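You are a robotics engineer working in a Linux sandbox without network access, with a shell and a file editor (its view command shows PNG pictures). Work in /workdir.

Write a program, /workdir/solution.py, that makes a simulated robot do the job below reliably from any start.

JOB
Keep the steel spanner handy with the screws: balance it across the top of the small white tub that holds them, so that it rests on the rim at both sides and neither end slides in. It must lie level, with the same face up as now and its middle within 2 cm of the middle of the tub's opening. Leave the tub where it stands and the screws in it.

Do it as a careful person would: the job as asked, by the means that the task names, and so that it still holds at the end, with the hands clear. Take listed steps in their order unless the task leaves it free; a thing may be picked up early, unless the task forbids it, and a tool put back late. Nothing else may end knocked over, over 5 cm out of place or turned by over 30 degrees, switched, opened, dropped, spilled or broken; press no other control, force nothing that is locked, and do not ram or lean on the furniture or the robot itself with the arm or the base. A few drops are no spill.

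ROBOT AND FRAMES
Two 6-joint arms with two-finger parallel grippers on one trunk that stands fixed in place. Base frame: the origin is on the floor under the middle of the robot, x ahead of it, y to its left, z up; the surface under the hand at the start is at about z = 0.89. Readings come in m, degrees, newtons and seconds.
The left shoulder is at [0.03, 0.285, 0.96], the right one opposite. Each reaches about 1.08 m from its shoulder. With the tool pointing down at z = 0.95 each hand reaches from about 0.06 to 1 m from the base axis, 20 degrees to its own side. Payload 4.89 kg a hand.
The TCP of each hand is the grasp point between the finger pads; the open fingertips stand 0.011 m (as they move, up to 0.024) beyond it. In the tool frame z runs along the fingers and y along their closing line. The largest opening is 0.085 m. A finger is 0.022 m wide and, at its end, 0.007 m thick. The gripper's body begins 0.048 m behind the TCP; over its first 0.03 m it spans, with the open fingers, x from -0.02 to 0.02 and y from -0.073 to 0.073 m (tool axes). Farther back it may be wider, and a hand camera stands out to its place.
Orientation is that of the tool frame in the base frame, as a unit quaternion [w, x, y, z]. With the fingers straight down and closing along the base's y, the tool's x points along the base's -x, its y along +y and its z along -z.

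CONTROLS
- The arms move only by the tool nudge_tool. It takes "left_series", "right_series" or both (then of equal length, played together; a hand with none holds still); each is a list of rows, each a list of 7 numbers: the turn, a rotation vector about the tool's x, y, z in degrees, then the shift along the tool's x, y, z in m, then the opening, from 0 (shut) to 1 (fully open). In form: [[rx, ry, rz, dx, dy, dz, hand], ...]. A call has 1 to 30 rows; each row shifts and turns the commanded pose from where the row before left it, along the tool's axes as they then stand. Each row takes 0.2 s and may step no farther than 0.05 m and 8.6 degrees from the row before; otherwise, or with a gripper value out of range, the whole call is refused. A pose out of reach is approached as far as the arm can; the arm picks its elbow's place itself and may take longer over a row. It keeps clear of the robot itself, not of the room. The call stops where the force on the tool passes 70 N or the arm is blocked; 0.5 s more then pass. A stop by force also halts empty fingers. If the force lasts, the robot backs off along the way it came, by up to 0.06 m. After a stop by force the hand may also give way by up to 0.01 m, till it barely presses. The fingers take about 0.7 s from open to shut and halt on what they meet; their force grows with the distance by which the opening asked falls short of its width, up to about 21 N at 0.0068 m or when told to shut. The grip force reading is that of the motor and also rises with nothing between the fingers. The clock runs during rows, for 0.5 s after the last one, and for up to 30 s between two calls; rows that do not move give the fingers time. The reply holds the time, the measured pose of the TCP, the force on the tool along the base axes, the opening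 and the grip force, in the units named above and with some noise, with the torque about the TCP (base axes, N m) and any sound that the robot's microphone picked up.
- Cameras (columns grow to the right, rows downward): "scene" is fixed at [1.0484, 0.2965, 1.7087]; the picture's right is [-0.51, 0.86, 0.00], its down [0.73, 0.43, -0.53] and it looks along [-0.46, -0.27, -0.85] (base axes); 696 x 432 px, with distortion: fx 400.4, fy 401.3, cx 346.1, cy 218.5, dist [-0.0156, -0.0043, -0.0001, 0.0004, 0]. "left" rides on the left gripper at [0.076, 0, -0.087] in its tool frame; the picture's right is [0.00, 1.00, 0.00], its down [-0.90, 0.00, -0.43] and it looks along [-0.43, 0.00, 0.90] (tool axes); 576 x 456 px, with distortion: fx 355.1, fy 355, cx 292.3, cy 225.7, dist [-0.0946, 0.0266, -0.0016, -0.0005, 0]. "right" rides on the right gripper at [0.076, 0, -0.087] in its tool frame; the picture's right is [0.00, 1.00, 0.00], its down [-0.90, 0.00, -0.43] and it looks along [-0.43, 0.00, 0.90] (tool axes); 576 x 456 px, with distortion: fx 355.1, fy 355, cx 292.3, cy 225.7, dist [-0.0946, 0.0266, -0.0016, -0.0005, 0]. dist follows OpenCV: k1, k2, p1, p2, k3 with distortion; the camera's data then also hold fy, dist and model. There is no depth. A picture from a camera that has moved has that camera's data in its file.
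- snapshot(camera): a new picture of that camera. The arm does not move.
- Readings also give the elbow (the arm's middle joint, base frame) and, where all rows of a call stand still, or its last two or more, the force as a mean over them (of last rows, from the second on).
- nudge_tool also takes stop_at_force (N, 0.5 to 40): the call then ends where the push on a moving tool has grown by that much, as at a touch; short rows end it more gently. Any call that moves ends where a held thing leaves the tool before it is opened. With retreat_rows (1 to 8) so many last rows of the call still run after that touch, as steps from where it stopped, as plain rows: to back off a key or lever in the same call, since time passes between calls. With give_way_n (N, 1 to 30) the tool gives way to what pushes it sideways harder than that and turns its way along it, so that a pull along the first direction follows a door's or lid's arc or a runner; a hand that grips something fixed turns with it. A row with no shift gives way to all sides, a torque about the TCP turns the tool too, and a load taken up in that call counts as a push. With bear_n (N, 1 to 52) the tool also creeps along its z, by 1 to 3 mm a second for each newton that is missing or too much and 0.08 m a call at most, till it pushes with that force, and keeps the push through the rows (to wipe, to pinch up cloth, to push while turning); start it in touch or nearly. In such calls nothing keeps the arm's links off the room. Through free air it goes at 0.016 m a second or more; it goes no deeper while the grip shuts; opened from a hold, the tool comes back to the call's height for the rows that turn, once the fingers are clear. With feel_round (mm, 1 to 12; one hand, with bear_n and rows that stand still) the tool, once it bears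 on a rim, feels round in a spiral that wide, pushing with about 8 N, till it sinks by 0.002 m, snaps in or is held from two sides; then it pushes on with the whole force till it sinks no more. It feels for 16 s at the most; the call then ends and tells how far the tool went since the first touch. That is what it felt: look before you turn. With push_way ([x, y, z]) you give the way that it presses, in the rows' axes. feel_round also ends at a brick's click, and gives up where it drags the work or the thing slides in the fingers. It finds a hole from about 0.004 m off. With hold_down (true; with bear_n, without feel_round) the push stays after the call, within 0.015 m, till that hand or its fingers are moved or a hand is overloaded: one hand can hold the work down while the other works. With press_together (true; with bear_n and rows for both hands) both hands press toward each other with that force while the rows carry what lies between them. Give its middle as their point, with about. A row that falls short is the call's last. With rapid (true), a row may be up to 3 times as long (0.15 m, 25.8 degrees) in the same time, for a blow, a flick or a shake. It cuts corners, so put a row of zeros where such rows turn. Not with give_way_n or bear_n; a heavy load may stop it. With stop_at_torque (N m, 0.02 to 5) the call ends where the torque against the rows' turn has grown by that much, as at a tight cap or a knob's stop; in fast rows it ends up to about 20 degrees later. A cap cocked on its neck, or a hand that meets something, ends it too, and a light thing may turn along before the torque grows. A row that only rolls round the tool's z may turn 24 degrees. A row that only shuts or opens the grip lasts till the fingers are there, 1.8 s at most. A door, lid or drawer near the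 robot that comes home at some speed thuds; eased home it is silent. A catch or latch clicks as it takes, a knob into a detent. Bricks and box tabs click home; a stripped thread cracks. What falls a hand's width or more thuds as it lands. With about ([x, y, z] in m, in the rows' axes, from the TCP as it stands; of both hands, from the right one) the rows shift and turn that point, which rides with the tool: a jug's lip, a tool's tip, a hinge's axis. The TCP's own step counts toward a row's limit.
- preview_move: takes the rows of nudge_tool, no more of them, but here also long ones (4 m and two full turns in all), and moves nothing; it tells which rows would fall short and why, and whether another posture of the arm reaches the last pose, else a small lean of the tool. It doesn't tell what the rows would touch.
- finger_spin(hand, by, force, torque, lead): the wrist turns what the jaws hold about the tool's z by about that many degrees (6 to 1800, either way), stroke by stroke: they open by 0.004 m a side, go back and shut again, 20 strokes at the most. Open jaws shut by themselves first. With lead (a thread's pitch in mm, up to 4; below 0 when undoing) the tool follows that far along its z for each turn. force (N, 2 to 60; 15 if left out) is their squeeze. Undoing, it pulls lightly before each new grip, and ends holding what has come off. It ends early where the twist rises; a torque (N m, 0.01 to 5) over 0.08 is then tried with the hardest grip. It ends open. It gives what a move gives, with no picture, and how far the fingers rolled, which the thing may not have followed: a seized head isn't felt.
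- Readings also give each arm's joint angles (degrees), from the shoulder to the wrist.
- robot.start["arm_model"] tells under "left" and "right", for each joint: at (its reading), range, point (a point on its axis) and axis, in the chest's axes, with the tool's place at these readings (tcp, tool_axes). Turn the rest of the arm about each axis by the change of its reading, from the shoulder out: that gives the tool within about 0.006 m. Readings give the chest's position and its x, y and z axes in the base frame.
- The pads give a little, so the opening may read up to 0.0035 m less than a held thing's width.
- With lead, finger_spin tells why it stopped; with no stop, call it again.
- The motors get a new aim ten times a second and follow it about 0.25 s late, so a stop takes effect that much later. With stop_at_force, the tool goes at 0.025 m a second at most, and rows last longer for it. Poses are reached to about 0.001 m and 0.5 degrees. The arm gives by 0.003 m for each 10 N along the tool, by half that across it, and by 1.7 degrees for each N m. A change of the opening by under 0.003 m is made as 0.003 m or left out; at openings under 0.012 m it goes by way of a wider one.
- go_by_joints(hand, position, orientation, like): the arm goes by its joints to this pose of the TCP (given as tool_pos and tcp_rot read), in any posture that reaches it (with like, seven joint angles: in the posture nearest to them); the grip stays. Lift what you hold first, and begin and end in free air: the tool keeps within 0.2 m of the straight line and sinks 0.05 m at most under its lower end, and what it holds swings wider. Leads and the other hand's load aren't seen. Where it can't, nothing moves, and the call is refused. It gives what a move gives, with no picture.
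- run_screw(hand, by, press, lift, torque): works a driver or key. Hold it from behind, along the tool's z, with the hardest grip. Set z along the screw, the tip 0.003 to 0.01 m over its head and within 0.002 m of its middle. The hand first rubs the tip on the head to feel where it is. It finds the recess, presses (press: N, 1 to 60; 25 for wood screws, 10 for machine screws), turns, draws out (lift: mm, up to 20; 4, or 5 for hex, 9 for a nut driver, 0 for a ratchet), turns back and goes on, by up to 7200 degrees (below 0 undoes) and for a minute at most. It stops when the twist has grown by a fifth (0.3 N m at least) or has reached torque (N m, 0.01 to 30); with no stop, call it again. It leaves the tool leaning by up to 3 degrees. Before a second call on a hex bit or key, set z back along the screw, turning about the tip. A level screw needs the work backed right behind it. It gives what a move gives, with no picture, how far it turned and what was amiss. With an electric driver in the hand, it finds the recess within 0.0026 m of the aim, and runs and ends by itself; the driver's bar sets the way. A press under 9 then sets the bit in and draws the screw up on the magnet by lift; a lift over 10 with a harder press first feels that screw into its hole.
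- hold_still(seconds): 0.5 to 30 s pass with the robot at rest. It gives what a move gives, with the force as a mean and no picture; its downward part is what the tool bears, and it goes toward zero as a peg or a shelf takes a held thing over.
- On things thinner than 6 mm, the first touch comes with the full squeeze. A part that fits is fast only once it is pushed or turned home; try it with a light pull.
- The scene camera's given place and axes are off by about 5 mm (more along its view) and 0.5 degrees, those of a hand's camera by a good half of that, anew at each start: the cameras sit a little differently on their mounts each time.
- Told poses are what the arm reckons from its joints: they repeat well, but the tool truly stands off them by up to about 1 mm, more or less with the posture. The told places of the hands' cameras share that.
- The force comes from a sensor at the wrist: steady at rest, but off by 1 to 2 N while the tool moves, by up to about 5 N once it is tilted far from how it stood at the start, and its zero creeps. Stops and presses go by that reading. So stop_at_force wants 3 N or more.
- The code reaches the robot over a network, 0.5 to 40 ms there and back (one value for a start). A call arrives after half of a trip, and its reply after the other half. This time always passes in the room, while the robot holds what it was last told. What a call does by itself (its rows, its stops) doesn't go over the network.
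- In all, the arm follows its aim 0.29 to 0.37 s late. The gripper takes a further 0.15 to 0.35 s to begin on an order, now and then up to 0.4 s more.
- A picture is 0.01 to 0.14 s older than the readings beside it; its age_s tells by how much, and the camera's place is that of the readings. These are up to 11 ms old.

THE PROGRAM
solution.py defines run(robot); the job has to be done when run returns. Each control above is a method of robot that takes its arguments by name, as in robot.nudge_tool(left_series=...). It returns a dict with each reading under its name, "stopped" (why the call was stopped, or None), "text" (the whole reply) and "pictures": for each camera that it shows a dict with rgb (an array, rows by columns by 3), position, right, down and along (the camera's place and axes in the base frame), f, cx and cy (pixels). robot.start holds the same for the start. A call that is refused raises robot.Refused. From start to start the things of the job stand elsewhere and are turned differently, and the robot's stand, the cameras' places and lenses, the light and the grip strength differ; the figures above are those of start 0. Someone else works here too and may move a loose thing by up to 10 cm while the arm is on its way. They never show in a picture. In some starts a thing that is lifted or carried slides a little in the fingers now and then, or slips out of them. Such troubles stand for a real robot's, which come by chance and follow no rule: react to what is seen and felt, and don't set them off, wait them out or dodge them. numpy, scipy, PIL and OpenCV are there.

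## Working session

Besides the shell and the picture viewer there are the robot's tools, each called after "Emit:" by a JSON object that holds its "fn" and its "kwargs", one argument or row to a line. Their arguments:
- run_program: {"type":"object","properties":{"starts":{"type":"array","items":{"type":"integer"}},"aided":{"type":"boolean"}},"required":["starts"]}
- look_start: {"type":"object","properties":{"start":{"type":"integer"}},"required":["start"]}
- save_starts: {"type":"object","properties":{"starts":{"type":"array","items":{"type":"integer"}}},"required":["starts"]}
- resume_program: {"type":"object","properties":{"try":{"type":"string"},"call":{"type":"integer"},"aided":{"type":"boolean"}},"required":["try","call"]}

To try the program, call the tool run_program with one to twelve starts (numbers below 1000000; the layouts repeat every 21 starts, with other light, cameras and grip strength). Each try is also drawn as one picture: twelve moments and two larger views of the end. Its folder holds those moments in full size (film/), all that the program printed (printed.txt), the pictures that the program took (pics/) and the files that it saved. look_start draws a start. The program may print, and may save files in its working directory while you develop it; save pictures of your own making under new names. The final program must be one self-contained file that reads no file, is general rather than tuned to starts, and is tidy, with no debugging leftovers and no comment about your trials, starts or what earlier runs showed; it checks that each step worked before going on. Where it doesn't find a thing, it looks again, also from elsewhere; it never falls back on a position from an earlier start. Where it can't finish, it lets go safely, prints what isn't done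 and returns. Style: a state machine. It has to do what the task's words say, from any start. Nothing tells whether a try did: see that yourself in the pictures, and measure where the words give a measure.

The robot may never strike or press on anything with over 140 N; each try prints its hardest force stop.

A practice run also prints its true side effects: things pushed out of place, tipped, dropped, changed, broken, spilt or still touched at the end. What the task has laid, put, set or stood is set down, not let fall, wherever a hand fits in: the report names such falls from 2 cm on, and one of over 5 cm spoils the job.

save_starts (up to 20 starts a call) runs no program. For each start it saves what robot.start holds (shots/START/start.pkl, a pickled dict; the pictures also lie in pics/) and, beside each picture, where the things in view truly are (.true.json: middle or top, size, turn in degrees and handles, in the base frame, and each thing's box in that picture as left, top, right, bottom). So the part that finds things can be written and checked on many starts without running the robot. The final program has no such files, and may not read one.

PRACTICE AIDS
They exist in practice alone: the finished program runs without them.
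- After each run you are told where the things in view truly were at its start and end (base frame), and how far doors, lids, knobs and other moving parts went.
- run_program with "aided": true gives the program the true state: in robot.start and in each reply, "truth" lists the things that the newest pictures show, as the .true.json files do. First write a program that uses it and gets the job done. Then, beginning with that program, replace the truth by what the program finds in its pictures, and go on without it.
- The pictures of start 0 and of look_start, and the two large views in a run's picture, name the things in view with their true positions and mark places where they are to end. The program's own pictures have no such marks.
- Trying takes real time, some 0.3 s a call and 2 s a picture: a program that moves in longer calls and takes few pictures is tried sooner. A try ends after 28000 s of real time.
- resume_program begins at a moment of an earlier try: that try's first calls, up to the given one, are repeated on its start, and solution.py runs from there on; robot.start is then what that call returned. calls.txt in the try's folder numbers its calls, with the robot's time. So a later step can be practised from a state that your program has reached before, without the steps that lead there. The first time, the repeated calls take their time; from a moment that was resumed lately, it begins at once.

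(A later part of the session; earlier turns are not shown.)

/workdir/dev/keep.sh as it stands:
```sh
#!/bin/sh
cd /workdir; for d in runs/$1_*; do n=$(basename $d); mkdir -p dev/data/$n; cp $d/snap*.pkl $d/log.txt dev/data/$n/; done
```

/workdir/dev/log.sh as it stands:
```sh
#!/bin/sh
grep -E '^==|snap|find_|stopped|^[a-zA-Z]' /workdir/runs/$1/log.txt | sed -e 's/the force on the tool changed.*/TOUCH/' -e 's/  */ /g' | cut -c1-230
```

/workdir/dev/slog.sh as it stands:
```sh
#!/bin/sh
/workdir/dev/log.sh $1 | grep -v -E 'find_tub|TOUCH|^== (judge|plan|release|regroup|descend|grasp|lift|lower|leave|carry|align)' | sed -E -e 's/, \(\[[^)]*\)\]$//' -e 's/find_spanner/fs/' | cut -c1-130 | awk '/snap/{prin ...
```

```bash
cd /workdir; ls runs/009_start63 | head -5; dev/keep.sh 009; for s in 63 54 62 60; do echo "######## $s"; dev/slog.sh 009_start$s | head -60 ; done
```

```text
calls.txt
film
film.png
log.txt
pics
######## 63
== survey left 
 #1 snap scene [([0.622, -0.147, 0.894], 90.0, 1) fs [0.6179 -0.1431 0.8940] y89.2 p0.3 r-0.0 s=0.82 face 1
== approach left Grip(facing=0, lean=4, shift=0, shallow=False) 
 #5 snap left [([0.622, -0.147, 0.894], 90.0, 1) fs [0.6231 -0.1466 0.8934] y88.8 p0.1 r-0.0 s=0.80 face 1
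 #10 snap left [([0.675, -0.157, 0.894], 90.0, 1) fs_at None
== inspect left 
 #14 snap left [([0.675, -0.157, 0.894], 90.0, 1) fs [0.6791 -0.1564 0.8930] y90.1 p0.3 r0.0 s=0.66 face 1
== approach left Grip(facing=0, lean=4, shift=0, shallow=False) 
 #17 snap left [([0.675, -0.157, 0.894], 90.0, 1) fs [0.6761 -0.1568 0.8948] y88.8 p0.2 r0.0 s=0.81 face 1
 #22 snap left [([0.675, -0.157, 0.894], 90.0, 1) fs_at [0.6765 -0.1562 0.8939] y88.7 p1.3 r-0.0 s=0.82 face 1
 #28 snap left [([0.676, -0.157, 0.894], 89.0, 1) fs_at [0.6775 -0.1558 0.8959] y88.4 p0.3 r-0.0 s=0.83 face 1
DROP at [-0.0364 -0.0198 0.0140] y48.5 p0.0 r-0.0
== inspect left 
 #37 snap left [([0.878, 0.067, 0.938], 99.0, 27) fs [0.8803 0.0656 0.9253] y96.3 p12.1 r16.5 s=0.78 face 1
== approach left Grip(facing=0, lean=0, shift=0.01, shallow=False) 
 #40 snap left [([0.878, 0.067, 0.938], 99.0, 27) fs [0.8780 0.0649 0.9300] y97.9 p7.5 r12.8 s=0.79 face 1
== approach left Grip(facing=0, lean=0, shift=0.02, shallow=False) 
 #43 snap left [([0.878, 0.067, 0.938], 99.0, 27) fs [0.8784 0.0657 0.9278] y97.8 p8.8 r14.6 s=0.81 face 1
 #48 snap left [([0.878, 0.067, 0.938], 99.0, 27) fs_at [0.8790 0.0640 0.9313] y97.9 p6.0 r14.8 s=0.81 face 1
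grasp: the spanner is not in the fingers as planned
== inspect left 
 #57 snap left [([0.879, 0.069, 0.93], 96.0, 90) fs None
== survey left 
 #58 snap scene [([0.879, 0.069, 0.93], 96.0, 90) fs None
 #60 snap scene [([0.879, 0.069, 0.93], 96.0, 90) fs None
 #63 snap left [([0.879, 0.069, 0.93], 96.0, 90) fs None
 #66 snap left [([0.879, 0.069, 0.93], 96.0, 90) fs None
 #69 snap left [([0.879, 0.069, 0.93], 96.0, 90) fs None
 #73 snap right [([0.879, 0.069, 0.93], 96.0, 90) fs None
 #76 snap right [([0.879, 0.069, 0.93], 96.0, 90) fs None
 #79 snap right [([0.879, 0.069, 0.93], 96.0, 90) fs None
survey: the spanner is not to be seen
== survey left 
 #81 snap scene [([0.879, 0.069, 0.93], 96.0, 90) fs None
 #82 snap scene [([0.879, 0.069, 0.93], 96.0, 90) fs None
 #85 snap left [([0.879, 0.069, 0.93], 96.0, 90) fs None
 #88 snap left [([0.879, 0.069, 0.93], 96.0, 90) fs None
 #91 snap left [([0.879, 0.069, 0.93], 96.0, 90) fs None
 #95 snap right [([0.879, 0.069, 0.93], 96.0, 90) fs None
 #98 snap right [([0.879, 0.069, 0.93], 96.0, 90) fs None
 #101 snap right [([0.879, 0.069, 0.93], 96.0, 90) fs None
survey: the spanner is not to be seen
== survey left 
 #103 snap scene [([0.879, 0.069, 0.93], 96.0, 90) fs None
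 #104 snap scene [([0.879, 0.069, 0.93], 96.0, 90) fs None
 #107 snap left [([0.879, 0.069, 0.93], 96.0, 90) fs None
 #110 snap left [([0.879, 0.069, 0.93], 96.0, 90) fs None
 #113 snap left [([0.879, 0.069, 0.93], 96.0, 90) fs None
 #117 snap right [([0.879, 0.069, 0.93], 96.0, 90) fs None
 #120 snap right [([0.879, 0.069, 0.93], 96.0, 90) fs None
 #123 snap right [([0.879, 0.069, 0.93], 96.0, 90) fs None
survey: the spanner is not to be seen
== survey left 
 #125 snap scene [([0.879, 0.069, 0.93], 96.0, 90) fs None
 #126 snap scene [([0.879, 0.069, 0.93], 96.0, 90) fs None
 #129 snap left [([0.879, 0.069, 0.93], 96.0, 90) fs None
 #132 snap left [([0.879, 0.069, 0.93], 96.0, 90) fs None
 #135 snap left [([0.879, 0.069, 0.93], 96.0, 90) fs None
 #139 snap right [([0.879, 0.069, 0.93], 96.0, 90) fs None
 #142 snap right [([0.879, 0.069, 0.93], 96.0, 90) fs None
######## 54
== survey left 
 #1 snap scene [([0.869, -0.151, 0.894], 90.0, 1) fs [0.8716 -0.1550 0.8929] y89.1 p0.4 r-0.0 s=0.79 face 1
== approach right Grip(facing=0, lean=0, shift=0, shallow=False) relay 
 #5 snap right [([0.869, -0.151, 0.894], 90.0, 1) fs [0.8702 -0.1538 0.8905] y89.4 p0.1 r0.0 s=0.88 face 1
 #10 snap right [([0.869, -0.151, 0.894], 90.0, 1) fs_at [0.8707 -0.1534 0.8931] y89.4 p1.0 r-0.0 s=0.89 face 1
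 #16 snap right [([0.87, -0.151, 0.894], 90.0, 1) fs_at [0.8715 -0.1531 0.8933] y89.5 p1.0 r-0.0 s=0.86 face 1
== set_aside right relay hold [-0.0005 0.0003 0.0202] y0.3 p-0.1 r-0.2 
== inspect right relay 
 #26 snap right [([0.769, -0.071, 0.894], 90.0, 1) fs [0.7706 -0.0741 0.8937] y89.8 p0.0 r-0.0 s=0.88 face 1
== approach left Grip(facing=0, lean=4, shift=0, shallow=False) 
 #30 snap left [([0.769, -0.071, 0.894], 90.0, 1) fs [0.7683 -0.0702 0.8904] y89.6 p-0.2 r0.0 s=0.85 face 1
 #35 snap left [([0.769, -0.071, 0.894], 90.0, 1) fs_at [0.7679 -0.0699 0.8943] y89.8 p0.3 r-0.0 s=0.88 face 1
 #41 snap left [([0.767, -0.071, 0.894], 91.0, 1) fs_at [0.7655 -0.0706 0.8929] y89.9 p1.1 r0.0 s=0.80 face 1
DROP at [0.0109 0.0929 0.0140] y101.5 p0.0 r3.0
== inspect left 
 #50 snap left [([0.81, 0.034, 0.923], -142.0, 21) fs [0.8091 0.0313 0.9235] y-142.8 p21.0 r3.7 s=0.77 face 1
== approach left Grip(facing=0, lean=4, shift=0, shallow=False) 
 #53 snap left [([0.81, 0.034, 0.923], -142.0, 21) fs [0.8121 0.0339 0.9202] y-142.8 p21.9 r4.1 s=0.70 face 1
 #58 snap left [([0.81, 0.034, 0.923], -142.0, 21) fs_at [0.8112 0.0328 0.9227] y-142.6 p20.8 r4.2 s=0.80 face 1
 #63 snap left [([0.811, 0.033, 0.923], -142.0, 21) fs_at [0.8117 0.0307 0.9238] y-142.1 p20.1 r0.2 s=0.79 face 1
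DROP at [-0.0423 0.0557 0.0140] y99.2 p0.0 r3.1
== inspect left 
 #72 snap left [([0.839, -0.002, 0.927], -142.0, 23) fs [0.8402 -0.0045 0.9236] y-143.5 p19.0 r3.6 s=0.74 face 1
== approach left Grip(facing=0, lean=4, shift=0, shallow=False) 
 #75 snap left [([0.839, -0.002, 0.927], -142.0, 23) fs [0.8396 -0.0037 0.9252] y-142.6 p22.0 r3.6 s=0.72 face 1
 #80 snap left [([0.839, -0.002, 0.927], -142.0, 23) fs_at [0.8398 -0.0037 0.9268] y-142.5 p22.9 r3.6 s=0.78 face 1
 #85 snap left [([0.84, -0.003, 0.927], -142.0, 23) fs_at [0.8405 -0.0051 0.9270] y-142.0 p22.2 r0.2 s=0.80 face 1
 #86 l 5 t 152.3 [0.8303, -0.0097, 0.9962] F [0.3, -0.6, 0.3] w 0.0 22.6 elb 37.9 j7 62.0 stopped in row 5 (left hand): the held t
lift: stopped in row 5 (left hand): the held thing left the tool; the commanded pose is now the measured one
== inspect left 
 #92 snap left [([0.84, -0.003, 0.926], -141.0, 23) fs [0.8403 -0.0055 0.9220] y-141.9 p20.4 r4.0 s=0.72 face 1
== approach left Grip(facing=0, lean=4, shift=0, shallow=False) 
 #95 snap left [([0.84, -0.003, 0.926], -141.0, 23) fs [0.8403 -0.0046 0.9246] y-141.2 p22.7 r4.5 s=0.73 face 1
 #100 snap left [([0.84, -0.003, 0.926], -141.0, 23) fs_at [0.8402 -0.0049 0.9266] y-141.1 p22.6 r4.5 s=0.76 face 1
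 #105 snap left [([0.841, -0.005, 0.926], -140.0, 23) fs_at [0.8414 -0.0071 0.9271] y-140.8 p22.0 r0.1 s=0.80 face 1
 #106 l 5 t 190.9 [0.8318, -0.0119, 0.9934] F [0.1, -0.8, 0.3] w 0.0 24.5 elb 36.6 j7 63.4 stopped in row 5 (left hand): the held 
lift: stopped in row 5 (left hand): the held thing left the tool; the commanded pose is now the measured one
== inspect left 
 #112 snap left [([0.84, -0.007, 0.925], -139.0, 22) fs [0.8395 -0.0096 0.9213] y-139.7 p22.7 r5.1 s=0.70 face 1
== approach left Grip(facing=0, lean=4, shift=0, shallow=False) 
 #115 snap left [([0.84, -0.007, 0.925], -139.0, 22) fs [0.8424 -0.0064 0.9216] y-139.8 p23.6 r5.3 s=0.69 face 1
 #120 snap left [([0.84, -0.007, 0.925], -139.0, 22) fs_at [0.8406 -0.0083 0.9254] y-139.5 p22.5 r5.5 s=0.79 face 1
 #125 snap left [([0.841, -0.009, 0.925], -139.0, 22) fs_at [0.8415 -0.0104 0.9260] y-139.2 p21.6 r0.1 s=0.79 face 1
DROP at [0.0450 0.0118 0.0140] y69.5 p0.0 r3.0
== inspect left 
 #134 snap left [([0.864, 0.097, 0.937], -173.0, 2) fs [0.8634 0.0956 0.9363] y-173.3 p-0.2 r-0.0 s=0.70 face 1
== approach left Grip(facing=0, lean=4, shift=0, shallow=True) 
 #137 snap left [([0.864, 0.097, 0.937], -173.0, 2) fs [0.8640 0.0961 0.9347] y-173.3 p0.0 r-0.1 s=0.73 face 1
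 #142 snap left [([0.864, 0.097, 0.937], -173.0, 2) fs_at [0.8635 0.0957 0.9357] y-173.3 p0.7 r-0.1 s=0.76 face 1
 #147 snap left [([0.864, 0.096, 0.937], -172.0, 2) fs_at [0.8636 0.0941 0.9370] y-172.4 p0.6 r0.1 s=0.74 face 1
 #151 snap left [([0.891, 0.066, 0.951], -153.0, 2) fs_at [0.8909 0.0627 0.9511] y-153.7 p-0.8 r3.0 s=0.80 face 1
== inspect left 
 #159 snap left [([0.891, 0.066, 0.937], -153.0, 1) fs [0.8949 0.0646 0.9264] y-153.4 p5.4 r-0.1 s=0.68 face 1
== approach left Grip(facing=0, lean=4, shift=0, shallow=False) 
 #162 snap left [([0.891, 0.066, 0.937], -153.0, 1) fs [0.8921 0.0649 0.9349] y-153.8 p0.2 r-0.1 s=0.73 face 1
== approach left Grip(facing=0, lean=8, shift=0, shallow=False) 
 #165 snap left [([0.891, 0.066, 0.937], -153.0, 1) fs [0.8924 0.0650 0.9352] y-153.9 p-0.1 r-0.1 s=0.71 face 1
 #170 snap left [([0.891, 0.066, 0.937], -153.0, 1) fs_at [0.8920 0.0647 0.9343] y-153.8 p1.2 r-0.1 s=0.80 face 1
 #175 snap left [([0.892, 0.064, 0.937], -153.0, 1) fs_at [0.8927 0.0618 0.9361] y-153.3 p0.0 r-0.0 s=0.79 face 1
 #179 snap left [([0.893, 0.064, 0.952], -153.0, 2) fs_at [0.8940 0.0621 0.9503] y-153.2 p-0.3 r-0.2 s=0.80 face 1
######## 62
== survey left 
 #1 snap scene [([0.773, -0.121, 0.894], 90.0, 1) fs [0.7753 -0.1218 0.8936] y89.5 p0.2 r-0.0 s=0.82 face 1
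== approach left Grip(facing=0, lean=8, shift=0, shallow=False) 
 #5 snap left [([0.773, -0.121, 0.894], 90.0, 1) fs [0.7731 -0.1229 0.8898] y89.2 p-0.2 r0.0 s=0.86 face 1
 #10 snap left [([0.773, -0.121, 0.894], 90.0, 1) fs_at [0.7733 -0.1236 0.8926] y89.1 p0.6 r0.0 s=0.86 face 1
 #16 snap left [([0.773, -0.121, 0.894], 90.0, 1) fs_at [0.7733 -0.1237 0.8924] y89.0 p0.8 r0.0 s=0.85 face 1
DROP at [0.0783 -0.0198 0.0140] y-67.0 p-0.0 r0.0
== inspect left 
 #24 snap left [([0.772, 0.177, 0.894], 55.0, 1) fs [0.7717 0.1743 0.8945] y54.5 p0.0 r0.0 s=0.87 face 1
== approach left Grip(facing=0, lean=4, shift=0.01, shallow=False) 
 #27 snap left [([0.772, 0.177, 0.894], 55.0, 1) fs [0.7713 0.1749 0.8946] y54.8 p0.1 r-0.0 s=0.90 face 1
 #32 snap left [([0.772, 0.177, 0.894], 55.0, 1) fs_at [0.7714 0.1749 0.8947] y54.8 p0.4 r-0.1 s=0.86 face 1
 #38 snap left [([0.771, 0.177, 0.894], 56.0, 1) fs_at [0.7710 0.1751 0.8949] y55.0 p0.2 r-0.1 s=0.89 face 1
 #40 l 7 t 59.8 [0.8118, 0.1073, 0.9711] F [0.0, 0.4, 0.2] w 0.0 36.2 elb 44.9 j7 -129.4 stopped in row 5 (left hand): the held th
carry: stopped in row 5 (left hand): the held thing left the tool; the commanded pose is now the measured one
== inspect left 
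 #46 snap left [([0.782, 0.142, 0.894], 47.0, 1) fs [0.7815 0.1401 0.8943] y46.5 p0.1 r-0.0 s=0.82 face 1
== approach left Grip(facing=0, lean=0, shift=0.073, shallow=False) relay 
 #49 snap left [([0.782, 0.142, 0.894], 47.0, 1) fs [0.7824 0.1402 0.8955] y46.7 p-0.1 r-0.0 s=0.89 face 1
 #54 snap left [([0.782, 0.142, 0.894], 47.0, 1) fs_at [0.7831 0.1413 0.8952] y46.6 p-1.2 r-0.0 s=0.79 face 1
 #60 snap left [([0.783, 0.142, 0.894], 47.0, 1) fs_at [0.7791 0.1357 0.8995] y46.3 p10.6 r-0.1 s=0.76 face 1
== set_aside left relay hold [-0.0728 0.0011 0.0201] y-0.3 p-0.2 r0.3 
== inspect left relay 
 #70 snap left [([0.723, 0.161, 0.894], 47.0, 1) fs [0.7229 0.1593 0.8946] y46.6 p0.0 r-0.0 s=0.87 face 1
== approach left Grip(facing=0, lean=0, shift=0, shallow=False) 
 #73 snap left [([0.723, 0.161, 0.894], 47.0, 1) fs [0.7228 0.1591 0.8939] y46.6 p0.1 r0.0 s=0.86 face 1
 #78 snap left [([0.723, 0.161, 0.894], 47.0, 1) fs_at [0.7229 0.1592 0.8935] y46.7 p0.6 r-0.0 s=0.87 face 1
 #84 snap left [([0.723, 0.161, 0.894], 47.0, 1) fs_at [0.7227 0.1593 0.8937] y46.8 p0.3 r-0.0 s=0.90 face 1
 #86 l 4 t 124.0 [0.7967, 0.1539, 0.9703] F [0.2, 0.4, 0.2] w 0.0 36.0 elb 56.6 j7 -109.3 stopped in row 4 (left hand): the held t
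carry: stopped in row 4 (left hand): the held thing left the tool; the commanded pose is now the measured one
== inspect left 
 #93 snap left [([0.767, 0.159, 0.894], 54.0, 1) fs [0.7671 0.1562 0.8943] y53.7 p0.0 r-0.0 s=0.90 face 1
== approach left Grip(facing=0, lean=12, shift=0.045, shallow=False) relay 
 #96 snap left [([0.767, 0.159, 0.894], 54.0, 1) fs [0.7663 0.1555 0.8949] y53.7 p-0.0 r0.0 s=0.88 face 1
 #101 snap left [([0.767, 0.159, 0.894], 54.0, 1) fs_at [0.7660 0.1549 0.8940] y53.7 p0.3 r-0.0 s=0.79 face 1
 #107 snap left [([0.767, 0.159, 0.894], 54.0, 1) fs_at [0.7676 0.1570 0.8957] y53.8 p0.0 r0.0 s=0.84 face 1
== set_aside left relay hold [-0.0439 -0.0001 0.0323] y-0.0 p12.2 r-0.2 
== inspect left relay 
 #117 snap left [([0.707, 0.158, 0.894], 55.0, 1) fs [0.7068 0.1561 0.8945] y53.7 p0.0 r0.0 s=0.88 face 1
== approach left Grip(facing=0, lean=0, shift=0, shallow=False) 
 #120 snap left [([0.707, 0.158, 0.894], 55.0, 1) fs [0.7070 0.1558 0.8949] y53.8 p0.2 r-0.0 s=0.87 face 1
 #125 snap left [([0.707, 0.158, 0.894], 55.0, 1) fs_at [0.7070 0.1564 0.8933] y53.8 p0.7 r-0.0 s=0.86 face 1
 #131 snap left [([0.707, 0.158, 0.894], 54.0, 1) fs_at [0.7075 0.1563 0.8942] y53.8 p0.1 r-0.0 s=0.88 face 1
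 #135 snap left [([0.835, 0.089, 0.949], 45.0, 1) fs_at [0.8348 0.0874 0.9482] y44.8 p0.7 r-0.0 s=0.82 face 1
== inspect left 
 #143 snap left [([0.836, 0.09, 0.937], 45.0, 1) fs [0.8351 0.0875 0.9365] y44.2 p-0.1 r-0.0 s=0.84 face 1
Done: the spanner lies across the tub, 1 mm from its middle.
######## 60
== survey left 
 #1 snap scene [([0.656, -0.09, 0.894], 90.0, 1) fs [0.6592 -0.0915 0.8933] y89.2 p0.0 r0.0 s=0.80 face 1
== approach left Grip(facing=0, lean=0, shift=0, shallow=False) 
 #5 snap left [([0.656, -0.09, 0.894], 90.0, 1) fs [0.6548 -0.0870 0.8928] y89.4 p0.4 r-0.0 s=0.89 face 1
 #10 snap left [([0.671, -0.152, 0.894], 90.0, 1) fs_at None
== inspect left 
 #14 snap left [([0.671, -0.152, 0.894], 90.0, 1) fs [0.6696 -0.1499 0.8941] y89.6 p0.5 r-0.0 s=0.79 face 1
== approach left Grip(facing=0, lean=0, shift=0, shallow=False) 
 #17 snap left [([0.671, -0.152, 0.894], 90.0, 1) fs [0.6697 -0.1497 0.8939] y89.4 p0.3 r-0.0 s=0.85 face 1
 #22 snap left [([0.671, -0.152, 0.894], 90.0, 1) fs_at [0.6701 -0.1492 0.8936] y89.4 p1.4 r-0.0 s=0.86 face 1
 #28 snap left [([0.669, -0.152, 0.894], 90.0, 1) fs_at [0.6685 -0.1501 0.8925] y89.5 p1.9 r-0.0 s=0.83 face 1
DROP at [0.0470 -0.0283 0.0140] y-54.9 p-0.0 r-0.0
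== inspect left 
 #37 snap left [([0.663, 0.134, 0.938], 109.0, 1) fs [0.6611 0.1356 0.9389] y108.6 p0.2 r0.1 s=0.81 face 1
== approach left Grip(facing=0, lean=0, shift=0, shallow=True) 
 #40 snap left [([0.663, 0.134, 0.938], 109.0, 1) fs [0.6608 0.1356 0.9381] y108.7 p0.3 r0.1 s=0.81 face 1
 #45 snap left [([0.663, 0.134, 0.938], 109.0, 1) fs_at [0.6611 0.1360 0.9375] y108.7 p1.3 r0.1 s=0.82 face 1
 #48 l 3 t 67.0 [0.6598, 0.1364, 0.9602] F [-0.9, -0.4, 0.6] w 0.0 20.7 elb 86.1 j7 -57.8 stopped in row 3 (left hand): the held t
grasp: the spanner is not in the fingers as planned
== inspect left 
 #54 snap left [([0.666, 0.129, 0.926], 112.0, 20) fs [0.6632 0.1322 0.9269] y111.3 p-19.3 r-12.3 s=0.79 face 1
== approach left Grip(facing=0, lean=0, shift=-0.02, shallow=False) 
 #57 snap left [([0.666, 0.129, 0.926], 112.0, 20) fs [0.6634 0.1310 0.9271] y111.6 p-19.5 r-10.9 s=0.84 face 1
 #62 snap left [([0.666, 0.129, 0.926], 112.0, 20) fs_at [0.6640 0.1307 0.9280] y111.6 p-19.9 r-10.8 s=0.83 face 1
 #67 snap left [([0.663, 0.128, 0.926], 112.0, 20) fs_at [0.6615 0.1299 0.9279] y111.6 p-19.4 r0.0 s=0.75 face 1
DROP at [0.0501 0.0420 0.0140] y-132.4 p0.0 r0.0
== inspect left 
 #76 snap left [([0.634, 0.075, 0.935], 32.0, 20) fs [0.6350 0.0775 0.9348] y31.2 p17.1 r-13.5 s=0.85 face 1
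== approach left Grip(facing=180, lean=0, shift=0.035, shallow=False) relay 
 #79 snap left [([0.634, 0.075, 0.935], 32.0, 20) fs [0.6350 0.0718 0.9355] y31.1 p17.6 r-10.7 s=0.84 face 1
 #84 snap left [([0.634, 0.075, 0.935], 32.0, 20) fs_at [0.6363 0.0731 0.9305] y31.1 p16.7 r-10.7 s=0.79 face 1
 #89 snap left [([0.634, 0.075, 0.935], 32.0, 20) fs_at [0.6343 0.0720 0.9287] y32.0 p13.5 r0.2 s=0.69 face 1
== set_aside left relay hold [0.0366 -0.0011 0.0177] y-179.8 p-0.3 r0.2 
== inspect left relay 
 #99 snap left [([0.635, -0.066, 0.894], 32.0, 1) fs [0.6352 -0.0692 0.8921] y31.1 p0.1 r0.0 s=0.75 face 1
== approach left Grip(facing=0, lean=0, shift=0, shallow=False) 
 #102 snap left [([0.635, -0.066, 0.894], 32.0, 1) fs [0.6360 -0.0631 0.8939] y31.0 p0.4 r-0.0 s=0.88 face 1
 #107 snap left [([0.635, -0.066, 0.894], 32.0, 1) fs_at [0.6363 -0.0636 0.8938] y30.9 p1.1 r-0.0 s=0.90 face 1
 #113 snap left [([0.634, -0.064, 0.894], 32.0, 1) fs_at [0.6353 -0.0616 0.8945] y31.1 p0.8 r0.0 s=0.89 face 1
DROP at [0.0267 0.0482 0.0139] y-90.5 p-0.1 r-0.0
== inspect left 
 #122 snap left [([0.657, 0.058, 0.938], 74.0, 17) fs [0.6564 0.0617 0.9378] y73.5 p17.7 r-0.4 s=0.84 face 1
== approach left Grip(facing=0, lean=0, shift=0.02, shallow=False) 
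 #125 snap left [([0.657, 0.058, 0.938], 74.0, 17) fs [0.6567 0.0619 0.9373] y73.6 p15.9 r-1.4 s=0.82 face 1
 #130 snap left [([0.657, 0.058, 0.938], 74.0, 17) fs_at [0.6569 0.0619 0.9381] y73.6 p16.6 r-1.5 s=0.84 face 1
 #135 snap left [([0.656, 0.058, 0.938], 74.0, 17) fs_at [0.6559 0.0615 0.9361] y74.1 p14.2 r0.1 s=0.78 face 1
 #139 snap left [([0.694, 0.099, 0.949], 75.0, 2) fs_at [0.6936 0.1016 0.9475] y74.4 p-1.2 r0.0 s=0.79 face 1
== inspect left 
 #147 snap left [([0.695, 0.099, 0.937], 75.0, 1) fs [0.6943 0.1011 0.9353] y74.2 p-0.2 r-0.0 s=0.77 face 1
Done: the spanner lies across the tub, 1 mm from its middle.
```

```bash
cd /workdir; ls; ls dev dev/data; wc -l dev/p*.py; cat dev/build.sh
```

```text
dev
pics
runs
shots
solution.py
start0
dev:
build.sh
clean.py
data
ed.py
geo.py
keep.sh
log.sh
m_right0.png
m_right18.png
m_right9.png
m_scene0.png
m_scene18.png
m_scene9.png
mont.py
o1.txt
o2.txt
p1_head.py
p2_vision.py
p3_arm.py
p4_job.py
p8_drop.py
p9_dev.py
r.png
rect0.py
rp.png
runpics.py
slog.sh
snaps.py
t1.py
t2.py
t3.py
t4.py
t5.py
t6.py
t7.py
t_mask.py
t_plan.py
t_scene.py

dev/data:
005_start12
005_start14
005_start19
005_start27
005_start30
005_start4
005_start7
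005_start8
007_start42
007_start43
007_start44
007_start45
007_start46
007_start47
007_start48
007_start49
007_start50
007_start51
007_start52
007_start53
008_start54
008_start55
008_start56
008_start57
008_start58
008_start59
009_start54
009_start56
009_start58
009_start59
009_start60
009_start61
009_start62
009_start63
state12.pkl
   50 dev/p1_head.py
  434 dev/p2_vision.py
  311 dev/p3_arm.py
  320 dev/p4_job.py
   22 dev/p8_drop.py
   44 dev/p9_dev.py
 1181 total
#!/bin/sh
cd /workdir; cat dev/p1_head.py dev/p2_vision.py dev/p3_arm.py dev/p4_job.py > dev/clean.py
cat dev/clean.py "$@" > solution.py
```

```bash
cd /workdir; cat dev/p1_head.py dev/p2_vision.py
```

```text
"""Balance the spanner across the rim of the screw tub.

Both things are found by fitting their outlines to the edges in the pictures: roughly with the
scene camera, exactly with a hand's camera. A state machine (class Job) picks the spanner up by
its shaft, lays it across the narrow way of the tub, and checks the result before it leaves.
"""
import copy
import itertools
from collections import Counter
from dataclasses import dataclass, replace

import cv2
import numpy as np
from scipy.spatial.transform import Rotation

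UP = np.array([0.0, 0.0, 1.0])

# The things, in m. A spanner's pose is that of the middle of its shaft, x toward the open end.
# A tub's pose is that of the middle of its opening, x along its length.
DESK_Z = 0.89
TUB_HALF = np.array([0.065, 0.050])
TUB_HEIGHT = 0.045
TUB_WALL = 0.003
SPANNER_HALF = 0.087
SHAFT_WIDTH = 0.0135
SHAFT_OVER_DESK = 0.004
SHAFT_OVER_RIM = 0.002
RIM_Z = DESK_Z + TUB_HEIGHT
LYING_Z = DESK_Z + SHAFT_OVER_DESK

# Least share of an outline that a picture has to show.
TUB_SCORE = 0.52
SPANNER_SCORE = 0.6
SURE_SCORE = 0.7

# The hand, in m and N.
FULL_OPENING = 0.085
FINGER_HALF_WIDTH = 0.011
FINGER_ROOM = 0.009
TOUCH_FORCE = 3.0
CARRY_OVER_RIM = 0.014
LOOK_HEIGHT = 0.085

# A lay is accepted within these, in m and degrees.
MIDDLE_TOLERANCE = 0.013
LEVEL_TOLERANCE = 3.5

# Awkwardness of a one-handed plan from which passing the spanner over by the desk is better.
RELAY_COST = 4.5


# ---------------------------------------------------------------------------------------------
# Geometry
# ---------------------------------------------------------------------------------------------

def turn(yaw=0.0, pitch=0.0, roll=0.0):
    """Rotation matrix from angles in degrees."""
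    return Rotation.from_euler("ZYX", [yaw, pitch, roll], degrees=True).as_matrix()


@dataclass(frozen=True)
class Pose:
    pos: np.ndarray
    rot: np.ndarray

    def __matmul__(self, other):
        return Pose(self.pos + self.rot @ other.pos, self.rot @ other.rot)

    def inverse(self):
        return Pose(-self.rot.T @ self.pos, self.rot.T)

    def apply(self, points):
        return np.asarray(points) @ self.rot.T + self.pos

    def shifted(self, shift):
        return Pose(self.pos + shift, self.rot)

    def at_height(self, z):
        return Pose(np.array([self.pos[0], self.pos[1], z]), self.rot)

    def toward(self, other, share):
        swing = Rotation.from_matrix(self.rot.T @ other.rot).as_rotvec()
        return Pose(self.pos + share * (other.pos - self.pos),
                    self.rot @ Rotation.from_rotvec(share * swing).as_matrix())

    def gap(self, other):
        """Distance to the other pose as seen from above."""
        return float(np.linalg.norm((other.pos - self.pos)[:2]))

    def angle(self, other):
        return float(np.degrees(Rotation.from_matrix(self.rot.T @ other.rot).magnitude()))

    @property
    def yaw(self):
        return float(np.degrees(np.arctan2(self.rot[1, 0], self.rot[0, 0])))

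    @property
    def pitch(self):
        return float(np.degrees(-np.arcsin(np.clip(self.rot[2, 0], -1, 1))))


def level(x, y, z):
    return Pose(np.array([x, y, z], float), np.eye(3))


def beyond_rim(points, tub):
    """How far outside the tub's walls each point lies (inside: below 0), and its height over them."""
    local = tub.inverse().apply(points)
    return (abs(local[..., :2]) - TUB_HALF).max(-1), local[..., 2]


def fingertip_reach(width):
    """How far the fingertips stand beyond the TCP at this opening."""
    return float(np.interp(width, [0.0135, 0.034, 0.06, FULL_OPENING], [0.024, 0.0232, 0.019, 0.011]))


# ---------------------------------------------------------------------------------------------
# Outlines
# ---------------------------------------------------------------------------------------------

class Outline:
    """Points along a thing's edges, in parts that all have to show in a picture.

    lines: (part, corners in m). With signed, the picture gets paler to each line's right.
    """

    def __init__(self, lines, spacing, signed):
        points, tangents, parts = [], [], []
        for part, corners in lines:
            corners = np.asarray(corners, float)
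            for a, b in zip(corners[:-1], corners[1:]):
                length = np.linalg.norm(b - a)
                count = max(1, round(length / spacing))
                points += [a + (b - a) * (i + 0.5) / count for i in range(count)]
                tangents += [(b - a) / length] * count
                parts += [part] * count
        self.points, self.tangents = np.array(points), np.array(tangents)
        self.parts = np.array(parts)
        self.members = (self.parts[:, None] == np.unique(self.parts)).astype(np.float32)
        self.signed = signed


def spanner_outline(face):
    """face is 1 where the open jaw points to the left of the shaft, -1 where to the right."""
    circle = np.radians(np.arange(0, 361, 20))
    ring = [(-77.5 + 10 * np.cos(a), 10 * np.sin(a), 3.5) for a in circle[3:-3]]
    bore = [(-77.5 + 7 * np.cos(a), 7 * np.sin(a), 4.5) for a in circle]
    shaft = [(-66, 7.0), (-55, 6.6), (20, 6.6), (40, 7.1), (50, 8.0), (59, 9.3)]
    short_jaw = [(59.7, 9.3), (62.2, 12.9), (66.7, 15.7), (72.8, 16.8), (77.8, 16), (82, 13.2)]
    mouth = [(82, 11.6), (68.6, 8.1), (67.1, 0.1), (72.4, -5.8), (86.1, -1.8)]
    long_jaw = [(86.6, -4.3), (83.9, -8.8), (78.9, -12.1), (73.3, -13.3), (67.8, -12.4),
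                (62.8, -9.7)]
    lines = [(0, ring), (0, bore),
             (1, [(x, y, 0) for x, y in shaft]), (2, [(x, -y, 0) for x, y in shaft]),
             (3, [(x, y, 1) for x, y in short_jaw]), (3, [(x, y, 1) for x, y in long_jaw]),
             (4, [(x, y, 2) for x, y in mouth])]
    return Outline([(part, np.array(line) * [1e-3, 1e-3 * face, 1e-3]) for part, line in lines],
                   spacing=0.0035, signed=False)


def tub_outline(eye):
    """The rim's inner edge, and the tub's outer contour as seen from the eye (in the tub's axes)."""
    corners = np.array([(1, 1), (-1, 1), (-1, -1), (1, -1), (1, 1)])
    lines = []
    for side in range(4):
        ends = corners[side:side + 2]
        wall_shows = ends.mean(0) @ eye[:2] > abs(ends.mean(0)) @ TUB_HALF
        lines += [(side, np.c_[ends * (TUB_HALF - TUB_WALL), np.zeros(2)]),
                  (side, np.c_[ends[::-1] * TUB_HALF, np.full(2, -TUB_HEIGHT * wall_shows)])]
    return Outline(lines, spacing=0.007, signed=True)


SPANNER = {face: spanner_outline(face) for face in (1, -1)}
RIM = tub_outline(eye=UP)


# ---------------------------------------------------------------------------------------------
# Pictures
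# ---------------------------------------------------------------------------------------------

def sample(image, pixels):
    """Bilinear look-up at pixels of any shape (..., 2); zero outside the image."""
    flat = pixels.reshape(-1, 2).astype(np.float32)
    grid = np.pad(flat, ((0, -len(flat) % 1024), (0, 0))).reshape(-1, 1024, 2)
    values = cv2.remap(image, grid, None, cv2.INTER_LINEAR)
    channels = image.shape[2:]
    return values.reshape(-1, *channels)[:len(flat)].reshape(*pixels.shape[:-1], *channels)


def gradients(image):
    return (cv2.Scharr(image, cv2.CV_32F, 1, 0, scale=1 / 32),
            cv2.Scharr(image, cv2.CV_32F, 0, 1, scale=1 / 32))


def edge_evidence(gx, gy, nx, ny, signed, faint):
    """Strength of the change along the normal n, and from 0 to 1 how clear an edge that is.

    Signed edges are judged by the blue channel, where white stands out best from wood.
    """
    across, along = gx * nx + gy * ny, gy * nx - gx * ny
    if signed:
        across, along = np.maximum(across[..., 2], 0) ** 2, along[..., 2] ** 2
    else:
        across, along = (across ** 2).mean(-1), (along ** 2).mean(-1)
    return np.sqrt(across), across / (across + 6 * along + faint ** 2)


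class View:
    """One picture with its camera. For a hand's camera, give the tool's pose and the opening."""

    FAINT = 0.035

    def __init__(self, picture, tool=None, width=None, height_error=0.0):
        self.eye = np.array(picture["position"], float) - height_error * UP
        self.axes = np.array([picture["right"], picture["down"], picture["along"]], float)
        self.focal = np.array([picture["f"], picture.get("fy", picture["f"])])
        self.centre = np.array([picture["cx"], picture["cy"]])
        self.lens = np.array(picture.get("dist", np.zeros(5)), float)
        rgb = cv2.GaussianBlur(np.asarray(picture["rgb"], np.float32), (0, 0), 0.7)
        self.image = np.log(rgb + np.float32(0.2 * rgb.mean() + 1))
        self.gx, self.gy = gradients(self.image)
        self.clear = np.zeros(rgb.shape[:2], np.float32)
        self.clear[2:-2, 2:-2] = 1
        if tool is not None:
            self.hide_fingers(tool, width)

    def hide(self, pose, box):
        """Mark what a box (its ranges along the pose's axes) covers as not seen."""
        pixels, _ = self.project(pose.apply(list(itertools.product(*box))))
        cv2.fillConvexPoly(self.clear, cv2.convexHull(pixels.round().astype(np.int32)), 0)

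    def hide_fingers(self, tool, width):
        tip = fingertip_reach(width)
        for side in (1, -1):
            finger, link = side * (width / 2 + np.array([(0, 0.013), (0.002, 0.04)]))
            self.hide(tool, [(-0.011, 0.011), finger, (tip - 0.05, tip)])
            self.hide(tool, [(-0.02, 0.02), link, (-0.06, tip - 0.046)])

    def behind(self, spanner):
        """This view without the strip that the spanner covers."""
        view = copy.copy(self)
        view.clear = self.clear.copy()
        view.hide(spanner, [(-SPANNER_HALF, SPANNER_HALF), (-0.01, 0.01), (-0.003, 0.003)])
        return view

    def project(self, points):
        """Pixels of the points, and whether each is in front of the camera."""
        local = (points - self.eye) @ self.axes.T
        depth = np.maximum(local[..., 2], 0.01)
        x, y = np.clip(local[..., 0] / depth, -2, 2), np.clip(local[..., 1] / depth, -2, 2)
        k1, k2, p1, p2, k3 = self.lens
        r = np.minimum(x * x + y * y, 1.6)
        gain = 1 + r * (k1 + r * (k2 + r * k3))
        bent = np.stack([x * gain + 2 * p1 * x * y + p2 * (r + 2 * x * x),
                         y * gain + 2 * p2 * x * y + p1 * (r + 2 * y * y)], -1)
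        return bent * self.focal + self.centre, local[..., 2] > 0.01

    def locate(self, points):
        """Pixels of the points, and whether the picture shows each."""
        pixels, ahead = self.project(points)
        return pixels, ahead & (sample(self.clear, pixels) > 0.99)

    def pixel_size(self, point):
        return max(float((point - self.eye) @ self.axes[2]), 0.03) / self.focal[0]

    def trace(self, points, tangents):
        """Pixels of outline points, the normals there in the picture, and which are seen."""
        pixels, seen = self.locate(points)
        way = self.project(points + 1e-3 * tangents)[0] - pixels
        way /= np.linalg.norm(way, axis=-1, keepdims=True) + 1e-9
        return pixels, np.stack([-way[..., 1], way[..., 0]], -1), seen

    def edges(self, pixels, normals, offsets, signed):
        """edge_evidence at each of the offsets (in pixels) along each normal."""
        normals = normals[..., None, :].astype(np.float32)
        spots = pixels[..., None, :] + offsets[:, None] * normals
        return edge_evidence(sample(self.gx, spots), sample(self.gy, spots),
                             normals[..., :1], normals[..., 1:], signed, self.FAINT)

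    def laid_out(self, points, cell):
        """The picture at a grid of points that lie cell apart, and which of them are seen."""
        pixels, seen = self.locate(points)
        blur = 0.4 * cell / self.pixel_size(points[seen].mean(0)) if seen.any() else 0
        image = cv2.GaussianBlur(self.image, (0, 0), blur) if blur > 0.6 else self.image
        return sample(image, pixels), seen

    def bare_desk(self, points, tub):
        """Whether each point shows the colour of the desk around the tub, and whether it is seen."""
        nearby = [tub.pos + turn(yaw) @ [radius, 0, -TUB_HEIGHT]
                  for yaw in range(0, 360, 10) for radius in (0.11, 0.13, 0.15)]
        known_pixels, known = self.locate(np.array(nearby))
        pixels, seen = self.locate(points)
        if known.sum() < 20:
            return np.zeros_like(seen), np.zeros_like(seen)
        wood = np.median(sample(self.image, known_pixels[known]), axis=0)
        unlike = sample(self.image, pixels) - wood
        shade = unlike.mean(-1)
        tint = np.linalg.norm(unlike - shade[..., None], axis=-1)
        alike = (tint < 0.03 + 0.36 * np.linalg.norm(wood - wood.mean())) & (abs(shade) < 0.6)
        return alike & seen, seen


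# ---------------------------------------------------------------------------------------------
# Finding things
# ---------------------------------------------------------------------------------------------

@dataclass(frozen=True)
class Sighting:
    pose: Pose
    score: float
    face: int = 1


def sweep(view, outline, plane, half, yaws, count):
    """The likeliest sightings of an outline that lies in the plane, within half of its origin."""
    cell, ways = 0.002, 24
    pad = int(np.linalg.norm(outline.points, axis=1).max() / cell) + 2
    xs, ys = (cell * np.arange(-round(h / cell) - pad, round(h / cell) + pad + 1) for h in half)
    grid = plane.apply(np.stack(np.meshgrid(xs, ys, [0], indexing="ij"), -1)[:, :, 0])
    image, seen = view.laid_out(grid, cell)
    seen = cv2.erode(seen.astype(np.uint8), np.ones((3, 3))) > 0
    gy, gx = gradients(image)
    layers = []
    for way in np.arange(ways) * 2 * np.pi / ways:
        _, clear = edge_evidence(gx, gy, np.float32(np.cos(way)), np.float32(np.sin(way)),
                                 outline.signed, 1.5 * View.FAINT)
        clear = np.where(seen, clear, np.float32(0.2))
        layers.append((127 * (clear + cv2.dilate(clear, np.ones((3, 3))))).astype(np.uint16))
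    grid = grid[pad:-pad, pad:-pad]
    rows, columns = grid.shape[:2]
    sizes = 254.0 * outline.members.sum(0)
    best, best_yaw = np.zeros((2, rows, columns), np.float32)
    for yaw in yaws:
        rot = turn(yaw)
        cells = np.round((outline.points @ rot.T)[:, :2] / cell).astype(int) + pad
        tangents = outline.tangents @ rot.T
        normals = np.round(np.arctan2(-tangents[:, 0], tangents[:, 1]) * ways / (2 * np.pi))
        sums = np.zeros((len(sizes), rows, columns), np.uint16)
        for i, j, way, part in np.c_[cells, normals.astype(int), outline.parts].tolist():
            sums[part] += layers[way][i:i + rows, j:j + columns]
        score = sums.prod(0, dtype=np.float32)
        best_yaw[score > best] = yaw
        best = np.maximum(best, score)
    best = (best / sizes.prod()) ** (1 / len(sizes))
    peaks = np.argwhere(best >= cv2.dilate(best, np.ones((5, 5))))
    peaks = peaks[np.argsort(-best[tuple(peaks.T)])[:count]]
    return [Sighting(Pose(grid[i, j], plane.rot @ turn(best_yaw[i, j])), float(best[i, j]))
            for i, j in peaks]


def outline_score(view, outline, pose, hidden=0.3):
    """From 0 to 1, how well the picture shows every part of the outline at this pose.

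    hidden is what a part counts for that the picture cannot show.
    """
    pixels, normals, seen = view.trace(pose.apply(outline.points), outline.tangents @ pose.rot.T)
    reach = max(0.0005 / view.pixel_size(pose.pos), 0.5)
    clear = view.edges(pixels, normals, np.linspace(-reach, reach, 3), outline.signed)[1].max(-1)
    weights = np.where(seen, 1.0, 0.15)
    parts = (np.where(seen, clear, hidden) * weights) @ outline.members / (weights @ outline.members)
    return float(np.exp(np.log(parts + 1e-3).mean()) * min(seen.mean() / 0.45, 1))


def fit_outline(views, outline, guess, height_play=0.005, pitch_play=1.0, roll_play=0.5):
    """Pull the outline onto the nearest edges. The plays tell how far the guess may be off."""
    plays = np.array([0.02, 0.02, height_play, *np.radians([roll_play, pitch_play, 10])])

    def posed(change):
        return Pose(guess.pos + change[:3], guess.rot @ Rotation.from_rotvec(change[3:]).as_matrix())

    change = np.zeros(6)
    for slack in (0.004, 0.003, 0.002, 0.0015, 0.001, 0.001):
        pose = posed(change)
        trials = np.array([posed(change + 1e-4 * axis).apply(outline.points) for axis in np.eye(6)])
        slopes, misses = [np.diag(1 / plays)], [-change / plays]
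        for view in views:
            pixels, normals, seen = view.trace(pose.apply(outline.points),
                                               outline.tangents @ pose.rot.T)
            reach = max(slack / view.pixel_size(pose.pos), 1.2)
            offsets = np.linspace(-1.5 * reach, 1.5 * reach, 41)
            strength, clear = view.edges(pixels, normals, offsets, outline.signed)
            crest = np.zeros(strength.shape, bool)
            crest[:, 1:-1] = strength[:, 1:-1] >= np.maximum(strength[:, :-2], strength[:, 2:])
            merit = crest * clear * np.sqrt(strength) * np.exp(-0.5 * (offsets / reach) ** 2)
            pick = merit.argmax(1)
            miss = offsets[pick]
            trust = seen * (crest * clear)[np.arange(len(pick)), pick]
            weight = np.sqrt(trust / (1 + (2 * miss / reach) ** 2)) / 2
            slope = ((view.project(trials)[0] - pixels) * normals).sum(-1).T / 1e-4
            slopes.append(slope * weight[:, None])
            misses.append(miss * weight)
        change = change + np.linalg.lstsq(np.vstack(slopes), np.hstack(misses), rcond=None)[0]
    return posed(change)


def fitted(view, outline, guesses, face=1, hidden=0.3, **plays):
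    poses = [fit_outline([view], outline, guess.pose, **plays) for guess in guesses]
    return [Sighting(pose, outline_score(view, outline, pose, hidden), face) for pose in poses]


def best_of(sightings, count):
    return sorted(sightings, key=lambda sighting: -sighting.score)[:count]


def convincing(sightings, least):
    best = best_of(sightings, 1)
    return best[0] if best and best[0].score >= least else None


def search_area(near, z):
    """Plane and half size of the search: around a known pose, or all that the arms can reach."""
    if near is None:
        return level(0.75, 0.0, z), (0.35, 0.5)
    return level(*near.pos[:2], z), (0.14, 0.14)


def find_tub(view, near=None):
    guesses = sweep(view, RIM, *search_area(near, RIM_Z), range(0, 180, 3), 8)
    if near is not None:
        guesses.append(Sighting(near, 1.0))
        for z in (RIM_Z - 0.006, RIM_Z + 0.006):
            guesses += sweep(view, RIM, *search_area(near, z), range(0, 180, 3), 3)
    sightings = []
    for guess in guesses:
        outline = tub_outline(guess.pose.inverse().apply(view.eye))
        sightings += fitted(view, outline, [guess], pitch_play=0.3, roll_play=0.3)
    return convincing(sightings, TUB_SCORE)


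def spanners_on_desk(view, tub, near, face):
    """Sightings on the desk; those without bare desk on both sides count for less."""
    beside = [(x, y, -SHAFT_OVER_DESK) for x in np.linspace(-0.08, 0.045, 11) for y in (-0.019, 0.019)]
    guesses = sweep(view, SPANNER[face], *search_area(near, LYING_Z), range(0, 360, 3), 4 if near else 12)
    for sighting in fitted(view, SPANNER[face], guesses, face):
        if tub is not None:
            points = sighting.pose.apply(beside)
            bare, seen = view.bare_desk(points, tub)
            seen &= beyond_rim(points, tub)[0] > 0.03
            share = ((bare & seen).sum() + 1) / (seen.sum() + 1)
            sighting = replace(sighting, score=sighting.score * min(0.25 + share, 1))
        yield sighting


def spanners_on_rim(view, tub, face):
    plane = tub.shifted(SHAFT_OVER_RIM * UP)
    guesses = sweep(view, SPANNER[face], plane, TUB_HALF, range(0, 360, 3), 3)
    return fitted(view, SPANNER[face], guesses, face)


def spanners_leaning(view, tub, face):
    """Sightings that rest on one side of the rim, with an end down in the tub or on the desk."""
    yaws = [yaw for yaw in range(0, 360, 3) if abs(yaw % 180 - 90) >= 30]
    guesses = []
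    for side, sign, slope in itertools.product(range(4), (1, -1), (13, 16, 19, 22, 25, 29, 34, 40)):
        edge = Pose(turn(90 * side) @ [TUB_HALF[side % 2] - TUB_WALL / 2, 0, SHAFT_OVER_RIM],
                    turn(90 * side, sign * slope))
        plane = tub @ edge @ level(sign * 0.04, 0, 0)
        guesses += sweep(view, SPANNER[face], plane, (0.046, 0.09), yaws, 1)
    return fitted(view, SPANNER[face], best_of(guesses, 12), face, pitch_play=4, roll_play=4)


def find_spanner(view, tub, near=None, not_at=()):
    sightings = []
    for face in SPANNER:
        sightings += spanners_on_desk(view, tub, near, face)
    if tub is not None and (near is None or near.gap(tub) < 0.25):
        for face in SPANNER:
            sightings += spanners_on_rim(view, tub, face)
        if not convincing(sightings, SURE_SCORE):
            for face in SPANNER:
                sightings += spanners_leaning(view, tub, face)
    return convincing([sighting for sighting in sightings
                       if all(sighting.pose.gap(place) > 0.03 for place in not_at)], SPANNER_SCORE)


def find_spanner_at(view, expected, face):
    """The spanner where it is expected, give or take a slide along it or a dip of one end."""
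    guesses = []
    for pitch in range(-24, 25, 3):
        plane = Pose(expected.pos, expected.rot @ turn(pitch=pitch))
        guesses += sweep(view, SPANNER[face], plane, (0.04, 0.008), (-3, 0, 3), 1)
    guesses = [Sighting(expected, 1.0), *best_of(guesses, 5)]
    sightings = fitted(view, SPANNER[face], guesses, face, hidden=0.6, height_play=0.003, pitch_play=4)
    return convincing(sightings, SPANNER_SCORE)
```

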